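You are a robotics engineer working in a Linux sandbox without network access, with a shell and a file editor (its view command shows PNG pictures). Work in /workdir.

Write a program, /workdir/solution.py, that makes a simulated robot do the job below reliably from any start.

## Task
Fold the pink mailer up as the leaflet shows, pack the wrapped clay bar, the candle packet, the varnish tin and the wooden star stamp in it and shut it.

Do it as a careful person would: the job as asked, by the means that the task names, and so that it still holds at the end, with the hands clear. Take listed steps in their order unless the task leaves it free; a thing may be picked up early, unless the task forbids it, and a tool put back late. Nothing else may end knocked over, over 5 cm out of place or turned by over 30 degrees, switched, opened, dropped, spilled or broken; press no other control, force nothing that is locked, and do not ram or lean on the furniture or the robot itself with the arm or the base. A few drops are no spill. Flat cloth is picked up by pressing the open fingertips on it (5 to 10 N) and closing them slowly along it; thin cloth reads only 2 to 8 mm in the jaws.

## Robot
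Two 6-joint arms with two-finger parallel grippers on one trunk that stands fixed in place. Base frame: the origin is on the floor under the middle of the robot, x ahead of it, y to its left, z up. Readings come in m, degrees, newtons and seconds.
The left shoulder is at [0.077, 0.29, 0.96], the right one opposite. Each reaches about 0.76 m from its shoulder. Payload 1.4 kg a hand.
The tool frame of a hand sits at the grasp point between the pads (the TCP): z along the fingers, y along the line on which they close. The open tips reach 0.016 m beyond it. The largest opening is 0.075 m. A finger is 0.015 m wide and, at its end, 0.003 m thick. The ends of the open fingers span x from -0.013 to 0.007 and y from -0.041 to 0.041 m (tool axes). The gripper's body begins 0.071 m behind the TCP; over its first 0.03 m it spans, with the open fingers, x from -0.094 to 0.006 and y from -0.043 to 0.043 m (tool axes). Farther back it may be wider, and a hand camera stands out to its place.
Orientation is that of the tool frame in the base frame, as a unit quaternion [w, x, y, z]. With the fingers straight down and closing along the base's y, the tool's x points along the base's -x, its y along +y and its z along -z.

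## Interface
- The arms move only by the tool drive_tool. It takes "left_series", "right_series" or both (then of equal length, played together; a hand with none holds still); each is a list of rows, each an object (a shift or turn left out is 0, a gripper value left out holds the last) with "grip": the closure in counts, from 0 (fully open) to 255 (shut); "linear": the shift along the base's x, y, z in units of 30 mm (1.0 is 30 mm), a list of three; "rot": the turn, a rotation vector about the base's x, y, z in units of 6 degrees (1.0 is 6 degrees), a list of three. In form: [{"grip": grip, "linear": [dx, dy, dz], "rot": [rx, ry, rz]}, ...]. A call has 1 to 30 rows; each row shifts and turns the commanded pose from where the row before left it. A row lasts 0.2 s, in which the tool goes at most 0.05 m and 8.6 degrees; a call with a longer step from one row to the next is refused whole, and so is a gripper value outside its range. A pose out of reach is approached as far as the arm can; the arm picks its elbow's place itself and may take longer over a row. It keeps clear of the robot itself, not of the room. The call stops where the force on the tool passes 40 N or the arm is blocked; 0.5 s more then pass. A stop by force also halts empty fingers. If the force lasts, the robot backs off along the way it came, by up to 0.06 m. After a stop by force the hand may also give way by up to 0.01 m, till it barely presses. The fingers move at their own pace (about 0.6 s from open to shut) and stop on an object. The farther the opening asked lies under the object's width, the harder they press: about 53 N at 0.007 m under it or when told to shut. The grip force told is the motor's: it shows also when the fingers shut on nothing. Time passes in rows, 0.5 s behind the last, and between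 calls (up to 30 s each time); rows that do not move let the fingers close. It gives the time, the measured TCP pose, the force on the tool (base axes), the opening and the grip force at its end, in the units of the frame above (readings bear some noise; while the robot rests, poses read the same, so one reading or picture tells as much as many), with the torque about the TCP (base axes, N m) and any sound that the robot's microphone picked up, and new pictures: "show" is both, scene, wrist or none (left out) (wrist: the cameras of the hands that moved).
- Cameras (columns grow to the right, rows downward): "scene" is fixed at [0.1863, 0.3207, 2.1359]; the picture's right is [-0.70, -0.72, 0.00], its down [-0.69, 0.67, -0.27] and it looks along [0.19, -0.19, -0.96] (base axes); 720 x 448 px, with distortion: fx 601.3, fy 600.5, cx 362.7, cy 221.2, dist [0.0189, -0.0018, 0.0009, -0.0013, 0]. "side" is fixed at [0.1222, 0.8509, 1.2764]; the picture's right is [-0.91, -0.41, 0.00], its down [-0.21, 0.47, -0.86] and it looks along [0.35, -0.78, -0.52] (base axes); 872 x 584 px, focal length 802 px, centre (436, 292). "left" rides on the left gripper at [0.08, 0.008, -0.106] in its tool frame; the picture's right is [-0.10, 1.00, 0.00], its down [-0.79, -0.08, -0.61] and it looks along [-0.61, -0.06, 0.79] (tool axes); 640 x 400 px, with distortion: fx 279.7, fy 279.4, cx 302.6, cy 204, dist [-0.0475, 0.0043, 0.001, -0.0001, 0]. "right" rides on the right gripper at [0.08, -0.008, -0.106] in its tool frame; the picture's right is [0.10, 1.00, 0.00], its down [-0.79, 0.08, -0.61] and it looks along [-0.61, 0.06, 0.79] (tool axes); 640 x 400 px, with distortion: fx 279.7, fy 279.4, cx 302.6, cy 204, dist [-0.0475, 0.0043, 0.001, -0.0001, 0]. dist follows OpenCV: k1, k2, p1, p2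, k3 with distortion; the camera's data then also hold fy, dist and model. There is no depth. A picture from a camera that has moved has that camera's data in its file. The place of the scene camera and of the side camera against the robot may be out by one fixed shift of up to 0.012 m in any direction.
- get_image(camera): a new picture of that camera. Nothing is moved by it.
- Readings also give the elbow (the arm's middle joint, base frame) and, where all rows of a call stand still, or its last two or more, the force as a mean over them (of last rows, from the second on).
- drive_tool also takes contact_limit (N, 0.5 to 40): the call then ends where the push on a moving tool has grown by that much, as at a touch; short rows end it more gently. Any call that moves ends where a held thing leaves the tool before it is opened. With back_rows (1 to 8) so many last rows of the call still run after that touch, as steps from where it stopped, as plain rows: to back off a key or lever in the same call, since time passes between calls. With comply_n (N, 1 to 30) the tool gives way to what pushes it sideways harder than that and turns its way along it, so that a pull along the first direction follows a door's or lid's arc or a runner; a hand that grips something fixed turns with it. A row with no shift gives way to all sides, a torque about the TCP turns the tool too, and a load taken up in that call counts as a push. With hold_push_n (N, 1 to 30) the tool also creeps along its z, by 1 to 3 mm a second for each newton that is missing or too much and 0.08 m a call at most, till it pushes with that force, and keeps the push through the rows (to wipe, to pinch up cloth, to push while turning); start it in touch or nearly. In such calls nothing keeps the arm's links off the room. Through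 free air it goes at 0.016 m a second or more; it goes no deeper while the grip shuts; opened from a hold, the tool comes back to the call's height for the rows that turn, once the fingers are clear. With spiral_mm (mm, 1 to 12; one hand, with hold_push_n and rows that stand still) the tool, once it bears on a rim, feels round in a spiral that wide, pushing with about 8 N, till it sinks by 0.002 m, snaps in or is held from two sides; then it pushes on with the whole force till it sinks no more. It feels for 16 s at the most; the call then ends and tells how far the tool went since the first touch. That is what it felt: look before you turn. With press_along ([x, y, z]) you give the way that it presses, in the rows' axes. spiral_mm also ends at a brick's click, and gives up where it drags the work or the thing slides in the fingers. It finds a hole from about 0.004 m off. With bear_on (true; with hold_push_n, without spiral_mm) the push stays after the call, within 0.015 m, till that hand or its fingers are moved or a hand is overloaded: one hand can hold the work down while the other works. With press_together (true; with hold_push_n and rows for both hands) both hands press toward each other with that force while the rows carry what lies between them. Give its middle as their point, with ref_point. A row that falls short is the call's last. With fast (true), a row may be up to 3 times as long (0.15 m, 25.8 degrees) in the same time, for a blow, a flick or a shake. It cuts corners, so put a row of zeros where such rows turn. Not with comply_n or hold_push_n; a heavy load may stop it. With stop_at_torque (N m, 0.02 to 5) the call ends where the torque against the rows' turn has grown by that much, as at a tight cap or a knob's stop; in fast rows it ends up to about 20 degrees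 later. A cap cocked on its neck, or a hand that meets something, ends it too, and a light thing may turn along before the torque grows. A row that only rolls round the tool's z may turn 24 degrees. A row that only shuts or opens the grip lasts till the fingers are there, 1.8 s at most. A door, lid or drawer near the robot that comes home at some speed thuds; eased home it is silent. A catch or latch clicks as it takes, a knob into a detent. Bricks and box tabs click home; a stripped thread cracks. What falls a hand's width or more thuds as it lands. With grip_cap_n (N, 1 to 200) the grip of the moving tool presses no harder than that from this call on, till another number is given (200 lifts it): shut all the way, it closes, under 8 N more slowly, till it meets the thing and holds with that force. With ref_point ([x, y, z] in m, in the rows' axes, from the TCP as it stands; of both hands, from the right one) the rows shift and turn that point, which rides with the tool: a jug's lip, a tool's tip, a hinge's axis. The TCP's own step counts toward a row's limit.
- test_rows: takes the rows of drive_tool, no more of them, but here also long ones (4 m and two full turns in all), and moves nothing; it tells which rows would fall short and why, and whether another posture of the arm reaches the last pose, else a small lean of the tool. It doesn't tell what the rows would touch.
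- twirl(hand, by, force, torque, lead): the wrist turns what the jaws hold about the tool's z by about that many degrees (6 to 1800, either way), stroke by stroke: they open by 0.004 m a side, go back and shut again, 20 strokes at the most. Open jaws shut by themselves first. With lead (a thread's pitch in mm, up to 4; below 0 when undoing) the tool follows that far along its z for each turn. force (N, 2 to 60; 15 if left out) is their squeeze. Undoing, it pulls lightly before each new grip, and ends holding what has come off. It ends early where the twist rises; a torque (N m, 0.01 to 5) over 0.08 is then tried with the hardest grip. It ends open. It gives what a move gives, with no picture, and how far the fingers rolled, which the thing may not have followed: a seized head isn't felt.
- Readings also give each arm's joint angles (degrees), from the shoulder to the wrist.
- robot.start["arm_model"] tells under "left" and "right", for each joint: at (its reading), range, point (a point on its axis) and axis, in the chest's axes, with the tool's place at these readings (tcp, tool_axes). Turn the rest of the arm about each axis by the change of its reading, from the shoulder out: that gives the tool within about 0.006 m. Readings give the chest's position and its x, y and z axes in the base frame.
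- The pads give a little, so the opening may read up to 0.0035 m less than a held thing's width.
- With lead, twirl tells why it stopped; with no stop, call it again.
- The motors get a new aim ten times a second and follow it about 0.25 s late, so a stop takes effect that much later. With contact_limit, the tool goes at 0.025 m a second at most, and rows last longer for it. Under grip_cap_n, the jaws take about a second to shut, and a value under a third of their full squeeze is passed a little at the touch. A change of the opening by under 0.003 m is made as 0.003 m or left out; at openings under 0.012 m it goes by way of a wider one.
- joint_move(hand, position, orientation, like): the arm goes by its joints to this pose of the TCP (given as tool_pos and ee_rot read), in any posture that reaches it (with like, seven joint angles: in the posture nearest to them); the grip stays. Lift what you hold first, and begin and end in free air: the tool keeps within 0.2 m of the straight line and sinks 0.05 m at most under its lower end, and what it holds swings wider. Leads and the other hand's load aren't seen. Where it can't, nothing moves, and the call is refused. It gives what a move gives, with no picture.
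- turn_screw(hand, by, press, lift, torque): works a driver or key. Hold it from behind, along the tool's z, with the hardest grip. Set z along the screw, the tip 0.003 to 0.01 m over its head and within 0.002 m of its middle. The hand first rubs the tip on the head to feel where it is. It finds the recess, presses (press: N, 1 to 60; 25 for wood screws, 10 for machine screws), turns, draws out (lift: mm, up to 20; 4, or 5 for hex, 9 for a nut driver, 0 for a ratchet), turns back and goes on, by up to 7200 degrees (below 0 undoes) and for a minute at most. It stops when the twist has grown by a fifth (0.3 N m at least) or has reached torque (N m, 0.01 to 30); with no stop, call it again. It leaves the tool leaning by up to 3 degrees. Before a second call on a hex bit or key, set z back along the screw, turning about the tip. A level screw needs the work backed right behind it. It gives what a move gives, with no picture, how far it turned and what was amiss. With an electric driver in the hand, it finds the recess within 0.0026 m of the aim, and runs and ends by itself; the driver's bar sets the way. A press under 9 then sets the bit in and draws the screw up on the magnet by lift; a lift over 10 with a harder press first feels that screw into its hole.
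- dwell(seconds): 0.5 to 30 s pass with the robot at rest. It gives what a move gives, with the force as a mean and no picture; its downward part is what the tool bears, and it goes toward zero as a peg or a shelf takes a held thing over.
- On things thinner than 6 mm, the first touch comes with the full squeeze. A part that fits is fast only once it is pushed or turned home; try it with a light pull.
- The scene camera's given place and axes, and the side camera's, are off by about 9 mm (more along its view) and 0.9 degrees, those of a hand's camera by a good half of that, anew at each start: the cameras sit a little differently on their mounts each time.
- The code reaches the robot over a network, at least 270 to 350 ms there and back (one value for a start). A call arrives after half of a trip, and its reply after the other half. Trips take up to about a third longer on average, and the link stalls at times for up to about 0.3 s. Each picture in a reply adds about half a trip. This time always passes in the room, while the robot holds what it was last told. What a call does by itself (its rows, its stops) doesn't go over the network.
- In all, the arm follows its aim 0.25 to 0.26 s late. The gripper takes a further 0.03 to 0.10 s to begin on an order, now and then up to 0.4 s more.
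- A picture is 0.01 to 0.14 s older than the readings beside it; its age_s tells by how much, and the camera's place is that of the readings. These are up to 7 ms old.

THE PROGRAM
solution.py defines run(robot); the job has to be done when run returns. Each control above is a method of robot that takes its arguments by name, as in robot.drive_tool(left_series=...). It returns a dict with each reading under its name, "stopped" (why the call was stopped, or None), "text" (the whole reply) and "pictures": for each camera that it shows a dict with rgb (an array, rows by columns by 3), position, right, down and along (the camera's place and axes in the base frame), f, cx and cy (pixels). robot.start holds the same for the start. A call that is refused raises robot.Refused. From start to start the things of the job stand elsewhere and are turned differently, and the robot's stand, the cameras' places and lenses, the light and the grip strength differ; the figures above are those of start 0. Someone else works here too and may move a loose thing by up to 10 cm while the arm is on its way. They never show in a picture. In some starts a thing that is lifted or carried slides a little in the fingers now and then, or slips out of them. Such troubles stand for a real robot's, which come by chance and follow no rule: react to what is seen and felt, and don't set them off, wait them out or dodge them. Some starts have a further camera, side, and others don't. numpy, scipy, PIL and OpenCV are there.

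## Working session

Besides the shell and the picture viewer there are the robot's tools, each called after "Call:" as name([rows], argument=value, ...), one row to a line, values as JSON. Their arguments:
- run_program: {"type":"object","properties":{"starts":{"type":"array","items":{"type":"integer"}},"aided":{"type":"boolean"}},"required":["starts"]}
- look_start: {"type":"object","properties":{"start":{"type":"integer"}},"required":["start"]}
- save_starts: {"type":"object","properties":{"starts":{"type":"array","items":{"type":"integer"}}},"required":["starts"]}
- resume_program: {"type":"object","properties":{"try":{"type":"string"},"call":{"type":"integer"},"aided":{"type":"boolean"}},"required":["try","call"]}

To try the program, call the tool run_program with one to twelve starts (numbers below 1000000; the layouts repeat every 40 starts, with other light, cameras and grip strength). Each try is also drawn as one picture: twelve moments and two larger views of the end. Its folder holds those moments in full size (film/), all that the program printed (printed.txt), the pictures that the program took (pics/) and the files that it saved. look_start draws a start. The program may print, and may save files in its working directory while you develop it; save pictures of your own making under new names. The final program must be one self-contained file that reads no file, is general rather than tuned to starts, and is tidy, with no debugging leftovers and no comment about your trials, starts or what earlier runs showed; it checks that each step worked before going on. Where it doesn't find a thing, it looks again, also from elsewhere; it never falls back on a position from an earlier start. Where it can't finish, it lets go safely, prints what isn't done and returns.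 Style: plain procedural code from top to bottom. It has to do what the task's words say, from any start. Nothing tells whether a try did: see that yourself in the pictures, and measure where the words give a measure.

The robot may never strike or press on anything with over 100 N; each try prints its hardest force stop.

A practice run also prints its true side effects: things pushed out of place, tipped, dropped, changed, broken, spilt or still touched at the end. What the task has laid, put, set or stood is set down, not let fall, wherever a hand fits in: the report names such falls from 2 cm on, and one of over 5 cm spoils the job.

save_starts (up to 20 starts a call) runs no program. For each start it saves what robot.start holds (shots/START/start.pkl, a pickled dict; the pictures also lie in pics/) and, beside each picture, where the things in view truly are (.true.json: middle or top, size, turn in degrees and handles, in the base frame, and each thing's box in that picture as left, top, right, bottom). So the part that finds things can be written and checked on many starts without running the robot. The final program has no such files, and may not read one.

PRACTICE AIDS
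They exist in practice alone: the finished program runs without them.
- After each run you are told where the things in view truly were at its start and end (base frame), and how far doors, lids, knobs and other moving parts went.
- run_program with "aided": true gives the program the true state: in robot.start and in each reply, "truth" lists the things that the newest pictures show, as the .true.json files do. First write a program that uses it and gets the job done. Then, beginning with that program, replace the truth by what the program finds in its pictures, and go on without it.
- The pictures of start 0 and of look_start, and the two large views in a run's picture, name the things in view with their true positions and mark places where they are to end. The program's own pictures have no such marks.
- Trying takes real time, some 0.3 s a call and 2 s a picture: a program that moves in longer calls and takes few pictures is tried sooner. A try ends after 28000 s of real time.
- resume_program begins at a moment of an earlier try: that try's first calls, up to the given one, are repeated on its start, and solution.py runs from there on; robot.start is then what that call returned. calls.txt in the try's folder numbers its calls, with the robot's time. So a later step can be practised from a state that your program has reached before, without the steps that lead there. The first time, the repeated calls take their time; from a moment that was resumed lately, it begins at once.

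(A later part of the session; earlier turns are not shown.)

```bash
cd /workdir && ls && wc -l src/*.py dev/*.py
```

```text
ckpt
dev
pics
runs
shots
solution.py
src
src_ctx5
src_ctx7
start0
tmp
   369 src/a_core.py
   208 src/a_shape.py
   295 src/b_see.py
   104 src/b_things.py
   126 src/c_survey.py
   160 src/c_things.py
   474 src/d_fold.py
   161 src/e_lid.py
   100 src/f_run.py
     6 dev/build.py
    53 dev/dry.py
    13 dev/e1.py
     9 dev/e2.py
     4 dev/e3.py
    30 dev/e_pack.py
    86 dev/hooks.py
   139 dev/lib.py
    14 dev/mosaic.py
    11 dev/off.py
     7 dev/scan.py
    17 dev/shots.py
  1441 dev/sol.py
    13 dev/t1.py
     5 dev/t10.py
    24 dev/t11.py
    16 dev/t12.py
    10 dev/t13.py
    16 dev/t14.py
    11 dev/t15.py
     9 dev/t2.py
    36 dev/t3.py
    23 dev/t4.py
    11 dev/t5.py
    22 dev/t6.py
     8 dev/t7.py
     9 dev/t8.py
    14 dev/t9.py
    74 dev/vis.py
  4128 total
```

```bash
cd /workdir && cat src/a_core.py
```

```text
"""Fold the pink mailer, pack the four things in it and shut it.

Lengths are in millimetres and angles in degrees throughout. The mailer's own frame has its
origin on the table under the middle of its floor, x to its right wall and y to its lid.
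"""
import re
from itertools import chain as chained, product

import cv2
import numpy as np
from scipy.spatial import cKDTree
from scipy.spatial.distance import cdist

HANDS = ("left", "right")
SIDE = {"left": 1, "right": -1}
TABLE = 740.0
CARD = 3.0
UP = np.array([0.0, 0.0, 1.0])
S = {}


class Setback(Exception):
    """A step has not worked; the text says how."""


def other(hand):
    return HANDS[1 - HANDS.index(hand)]


# ---------------------------------------------------------------- rotations

def turn(vector):
    return cv2.Rodrigues(np.radians(np.asarray(vector, float)))[0]


def turn_of(matrix):
    return np.degrees(cv2.Rodrigues(np.ascontiguousarray(matrix))[0].ravel())


def about_z(angle):
    return turn([0, 0, angle])


def wrap(angle):
    return (angle + 180) % 360 - 180


def unit(v):
    return np.asarray(v, float) / np.linalg.norm(v)


def bearing(v):
    return np.degrees(np.arctan2(v[1], v[0]))


def square_up(matrix):
    u, _, v = np.linalg.svd(matrix)
    return u @ v


def from_quaternion(q):
    sine = np.linalg.norm(q[1:])
    return turn(np.array(q[1:]) / max(sine, 1e-9) * 2 * np.degrees(np.arctan2(sine, q[0])))


def to_quaternion(matrix):
    v = np.radians(turn_of(matrix))
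    angle = max(np.linalg.norm(v), 1e-9)
    return [float(np.cos(angle / 2))] + [float(x) for x in v / angle * np.sin(angle / 2)]


def attitude(heading, pitch=0.0, roll=0.0):
    """Fingers down, heels to the heading; pitch swings the tips there, roll swings them to its left."""
    return about_z(heading) @ turn([roll, 0, 0]) @ turn([0, -pitch, 0]) @ np.diag([-1.0, 1.0, -1.0])


# ---------------------------------------------------------------- the arms

JOINTS = [0, 1, 3, 4, 5, 6]
STIFFNESS = np.array([80.0, 80.0, 80.0, 10.0, 10.0, 10.0])       # N m per radian
DEAD_BAND = np.array([0.25, 1.3, 0.9, 0.9, 0.75, 0.55])          # lag that friction causes
SAG = np.array([0.0, 0.07, 0.1, 0.6, 0.6, 0.0])                  # degrees per N m of weight
LINK_MASS = np.array([1.47, 0.98, 0.47, 0.4, 0.6])
TIP = np.array([0.0, 0.0, 16.0])
OPEN = 75.0
# Calibration: joint offsets, turn and shift of the base, turn and shift of the hand's camera.
CAL_SPREAD = np.array([1.2, 1.2, 0.8, 2.8, 1.2, 4.0, 0.5, 0.8, 1.0, 7, 5, 2, 0.35, 0.35, 0.35, 5, 5, 5])


def read_joints(hand):
    """The joint angles, refined with the finer reading of the tool's pose."""
    reply = S["reply"]
    place = np.array(reply[hand + "_tool_pos"]) * 1000
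    q = np.array(reply[hand + "_joint angles"])[JOINTS]
    finer = solve(S[hand], place, from_quaternion(reply[hand + "_ee_rot"]), q)[0]
    return q + np.clip(finer - q, -0.05, 0.05)


def set_up_arms(robot):
    S.clear()
    S.update(robot=robot, reply=robot.start, box=None, folds={}, items={}, fixtures=np.zeros((1, 3)),
             cameras={}, sightings=[], fingertips={}, heard=[], holder=None)
    chest = np.array(robot.start["chest position"]) * 1000
    for hand in HANDS:
        model = robot.start["arm_model"][hand]
        axis = np.array(model["axis"])[JOINTS]
        S[hand] = arm = dict(
            at=np.array(model["at"])[JOINTS], limits=np.array(model["range"])[JOINTS],
            point=np.array(model["point"])[JOINTS] * 1000 + chest,
            axis=axis / np.linalg.norm(axis, axis=1)[:, None],
            tcp=np.array(model["tcp"]) * 1000 + chest, axes=square_up(np.array(model["tool_axes"]).T),
            cal=np.zeros(18), dead=DEAD_BAND.copy(), bias=np.zeros(6), drag=np.zeros(6),
            push=np.zeros(6), width=OPEN, lags=[])
        arm["q"] = arm["aim"] = read_joints(hand)
        arm["sent"] = chain(arm, arm["q"])[:2]
        lens = robot.start["pictures"][hand]
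        place, axes = arm["sent"]
        arm["mount"] = (axes.T @ (np.array(lens["position"]) * 1000 - place),
                        axes.T @ square_up(np.c_[lens["right"], lens["down"], lens["along"]]))


def chain(arm, q):
    """Place and axes of the TCP by the arm's model, and a point on each joint with its axis."""
    axes, shift = np.eye(3), np.zeros(3)
    points, lines = np.empty((6, 3)), np.empty((6, 3))
    for i in range(6):
        points[i], lines[i] = axes @ arm["point"][i] + shift, axes @ arm["axis"][i]
        axes = axes @ turn(arm["axis"][i] * (q[i] - arm["at"][i]))
        shift = points[i] - axes @ arm["point"][i]
    return axes @ arm["tcp"] + shift, axes @ arm["axes"], points, lines


def solve(arm, place, axes, q):
    """Joint angles near q that put the model's TCP there, and by how much they miss."""
    q = np.array(q, float)
    for _ in range(40):
        p, a, points, lines = chain(arm, q)
        miss = np.r_[place - p, np.radians(turn_of(axes @ a.T)) * 200]
        if np.linalg.norm(miss) < 0.01:
            break
        jacobian = np.vstack([np.cross(lines, p - points).T, lines.T * 200])
        step = jacobian.T @ np.linalg.solve(jacobian @ jacobian.T + 4 * np.eye(6), miss)
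        q += np.degrees(step * min(1, 0.3 / np.abs(step).max()))
    return q, np.linalg.norm(miss)


def sag(arm, q):
    _, axes, p, lines = chain(arm, q)
    centres = np.array([(p[1] + p[2]) / 2, (p[2] + p[3]) / 2, (p[3] + p[4]) / 2, p[4], p[5] + 20 * axes[:, 2]])
    torque = np.zeros(6)
    for j in range(1, 5):
        lever = LINK_MASS[j - 1:] @ (centres[j - 1:] - p[j]) / 1000
        torque[j] = 9.81 * (lever[0] * lines[j, 1] - lever[1] * lines[j, 0])
    return SAG * torque


BASE_PIVOT = np.array([430.0, 0.0, TABLE])


def true_pose(arm, q, cal=None):
    """Where the fingertips truly are at these readings, and the tool's axes."""
    cal = arm["cal"] if cal is None else cal
    place, axes = chain(arm, q + cal[:6] + sag(arm, q))[:2]
    base = turn(cal[6:9])
    return base @ (place + axes @ TIP - BASE_PIVOT) + BASE_PIVOT + cal[9:12], base @ axes


def camera_pose(arm, q, cal=None):
    cal = arm["cal"] if cal is None else cal
    tip, axes = true_pose(arm, q, cal)
    return tip + axes @ (arm["mount"][0] + cal[15:18] - TIP), axes @ turn(cal[12:15]) @ arm["mount"][1]


def joints_for(arm, tip, axes, near=None):
    """The readings at which the fingertips are truly there, and the room left to the joints' ends."""
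    cal = arm["cal"]
    base = turn(cal[6:9])
    axes = base.T @ axes
    place = base.T @ (tip - BASE_PIVOT - cal[9:12]) + BASE_PIVOT - axes @ TIP
    if near is None:
        wrist = place - axes @ [44.0, 0.0, 166.0] - arm["point"][0]
        bearing = np.degrees(np.arctan2(wrist[1], wrist[0]))
        heel = np.degrees(np.arctan2(-axes[1, 0], -axes[0, 0]))
        near = np.array([bearing * arm["axis"][0, 2], 45.0, 95.0, 30.0, 90.0, 0.0])
        near[5] = -wrap(heel - bearing) * arm["axis"][0, 2]
    q, miss = solve(arm, place, axes, near)
    q = q - cal[:6] - sag(arm, q - cal[:6])
    room = np.minimum(q - arm["limits"][:, 0], arm["limits"][:, 1] - q)
    room[2] -= 12
    return q, room.min() if miss < 0.1 else -90.0


def tip_now(hand):
    return true_pose(S[hand], read_joints(hand))


def tip_meant(hand):
    return true_pose(S[hand], S[hand]["q"])


# ---------------------------------------------------------------- moving

def to(tip=None, axes=None, width=None, push=(0, 0, 0), free=False, step=None):
    """A waypoint: place of the fingertips, tool axes, opening, and the force that the tips are to exert
    (with the torque about them, where there are six numbers).

    A free waypoint is reached by any clear way rather than along a line; step is its own pace."""
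    return dict(tip=tip, axes=axes, width=width, push=np.r_[push, np.zeros(6 - len(push))], free=free, step=step)


def yield_of(arm, q, push):
    """How far the joints give under a force at the fingertips."""
    place, axes, points, lines = chain(arm, q)
    return np.degrees((np.cross(lines, place + axes @ TIP - points) @ push[:3] + lines @ push[3:]) / 1000 / STIFFNESS)


def plan_leg(arm, start, goal, count):
    """The rows of one leg: joint angles, force and opening for each."""
    q, push, width = start
    tip, axes = true_pose(arm, q)
    end_tip = tip if goal["tip"] is None else np.asarray(goal["tip"], float)
    end_axes = axes if goal["axes"] is None else goal["axes"]
    width = width if goal["width"] is None else goal["width"]
    swing = turn_of(end_axes @ axes.T)
    rows = []
    for k in np.arange(1, count + 1) / count:
        q, room = joints_for(arm, tip + (end_tip - tip) * k, turn(swing * k) @ axes, q)
        if room < 0:
            raise Setback("a pose that the job needs is out of reach")
        rows.append((q, push + (goal["push"] - push) * k, width))
    return rows


def leg_length(arm, start, goal, step, swing):
    poses = [true_pose(arm, start[0])] + [true_pose(arm, row[0]) for row in plan_leg(arm, start, goal, 3)]
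    far = max(np.linalg.norm(b[0] - a[0]) for a, b in zip(poses, poses[1:])) * 3
    wide = max(np.linalg.norm(turn_of(b[1] @ a[1].T)) for a, b in zip(poses, poses[1:])) * 3
    firm = np.linalg.norm((goal["push"] - start[1])[:3]) / 4
    return int(np.ceil(max(far / (goal["step"] or step), wide / swing, firm, 1) - 1e-6))


def move(left=None, right=None, step=30.0, swing=7.0, rest=0, show=None, **options):
    """Take one or both hands through their waypoints together; step and swing are the pace of a row."""
    ways = {hand: way if isinstance(way, list) else [way]
            for hand, way in zip(HANDS, (left, right)) if way is not None}
    for hand in list(ways):
        if ways[hand][0]["free"]:
            travel(hand, ways[hand][0], show if len(ways[hand]) == 1 else None)
            ways[hand] = ways[hand][1:]
    ways = {hand: way for hand, way in ways.items() if way}
    if not ways:
        return
    plans = {hand: [(S[hand]["q"], S[hand]["push"], S[hand]["width"])] for hand in ways}
    for leg in range(max(map(len, ways.values()))):
        goals = {hand: way[leg] if leg < len(way) else to(push=way[-1]["push"]) for hand, way in ways.items()}
        count = max(leg_length(S[hand], plans[hand][-1], goals[hand], step, swing) for hand in ways)
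        for hand in ways:
            plans[hand] += plan_leg(S[hand], plans[hand][-1], goals[hand], count)
    aims = {hand: [aim_for(S[hand], *row) for row in plan[1:] + plan[-1:] * rest] for hand, plan in plans.items()}
    send(aims, show, **options)


def aim_for(arm, q, push, width):
    """The pose to command so that the soft joints come to q against friction and the force."""
    arm["drag"] = np.clip(arm["drag"] + (q - arm["q"]) / 0.15, -1, 1)
    arm.update(q=q, push=push, width=width)
    aim = q + arm["drag"] * arm["dead"] + arm["bias"] + yield_of(arm, q, push)
    arm["aim"] = np.clip(aim, arm["limits"][:, 0] + 0.5, arm["limits"][:, 1] - 0.5)
    return chain(arm, arm["aim"])[:2] + (width,)


def send(aims, show=None, **options):
    """Command the poses in turn."""
    series, leads_to = {hand: [] for hand in aims}, []
    for k, poses in enumerate(zip(*aims.values())):
        steps = [(place - S[hand]["sent"][0], turn_of(axes @ S[hand]["sent"][1].T))
                 for hand, (place, axes, _) in zip(aims, poses)]
        parts = int(max(max(np.linalg.norm(d) / 49.5, np.linalg.norm(r) / 8.5) for d, r in steps)) + 1
        leads_to += [k] * parts
        for hand, (place, axes, width), (d, r) in zip(aims, poses, steps):
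            series[hand] += [dict(linear=(d / parts / 30).tolist(), rot=(r / parts / 6).tolist(),
                                  grip=int(round(255 * (1 - width / OPEN))))] * parts
            S[hand]["sent"] = (place, axes)
    for first in range(0, len(leads_to), 30):
        extra = dict(show=show) if show and first + 30 >= len(leads_to) else {}
        reply = call("drive_tool", **{hand + "_series": rows[first:first + 30] for hand, rows in series.items()}, **extra, **options)
        lost = re.search(r"row (\d+).*left the tool", reply["text"])
        if lost:
            last = {hand: S[hand]["sent"] + (S[hand]["width"],) for hand in HANDS}
            for hand in HANDS:
                S[hand]["sent"] = chain(S[hand], read_joints(hand))[:2]
            reached = leads_to[min(first + int(lost[1]), len(leads_to) - 1)]
            for hand in set(HANDS) - set(aims):
                send({hand: [last[hand]] * 2})
            return send({hand: poses[reached:] for hand, poses in aims.items()}, show, **options)
        if reply["stopped"] or "out of reach" in reply["text"]:
            for hand in HANDS:
                take_stock(hand)
            raise Setback("a move was cut short: " + str(reply["stopped"] or "out of reach"))


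def call(name, **arguments):
    try:
        reply = getattr(S["robot"], name)(**arguments)
    except S["robot"].Refused as refusal:
        for hand in HANDS:
            take_stock(hand)
        raise Setback("a call was refused: " + str(refusal))
    if "clock" in reply:
        S["reply"] = reply
    S["heard"] += re.findall("click", reply["text"])
    return reply


def drive(hand, way, **pace):
    move(**{hand: way}, **pace)


def opening(hand):
    return S["reply"][hand + "_width"] * 1000


def astray(hand):
    return tip_now(hand)[0] - tip_meant(hand)[0]


def insist(holds, fault):
    if not holds:
        raise Setback(fault)


def take_stock(hand):
    """After a move that was cut short, go on from where the arm is."""
    arm = S[hand]
    arm.update(q=read_joints(hand), push=np.zeros(6), drag=np.zeros(6))
    arm["sent"] = chain(arm, arm["q"])[:2]


def anchor(hand):
    """Set the commanded pose outright, in free air, so that the rows count from a known place."""
    arm = S[hand]
    place, axes = chain(arm, arm["q"])[:2]
    like = np.insert(arm["q"], 2, 0.0).tolist()
    call("joint_move", hand=hand, position=(place / 1000).tolist(), orientation=to_quaternion(axes), like=like)
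    arm.update(sent=(place, axes), aim=arm["q"].copy(), drag=np.zeros(6))


def learn_friction(hand):
    """Refit each joint's lag from the moves that ended in free air."""
    arm = S[hand]
    arm["lags"].append((arm["drag"].copy(), arm["aim"] - read_joints(hand)))
    drag, lag = (np.array(x) for x in zip(*arm["lags"][-24:]))
    for j in range(6):
        sure = np.abs(drag[:, j]) > 0.99
        rows = np.vstack([np.c_[drag[sure, j], np.ones(sure.sum())], np.eye(2)])
        arm["dead"][j], arm["bias"][j] = np.linalg.lstsq(rows, np.r_[lag[sure, j], DEAD_BAND[j], 0], rcond=None)[0]


def give_of(arm, q):
    """How far the fingertips give way for each newton, as a matrix."""
    place, axes, points, lines = chain(arm, q)
    levers = np.cross(lines, place + axes @ TIP - points)
    return levers.T @ (levers / STIFFNESS[:, None]) / 1000


def force_short(hand):
    """The further force that would bring the fingertips to where they are meant to be."""
    arm = S[hand]
    return np.linalg.solve(give_of(arm, arm["q"]) + 1.5 * np.eye(3), tip_meant(hand)[0] - tip_now(hand)[0])
```

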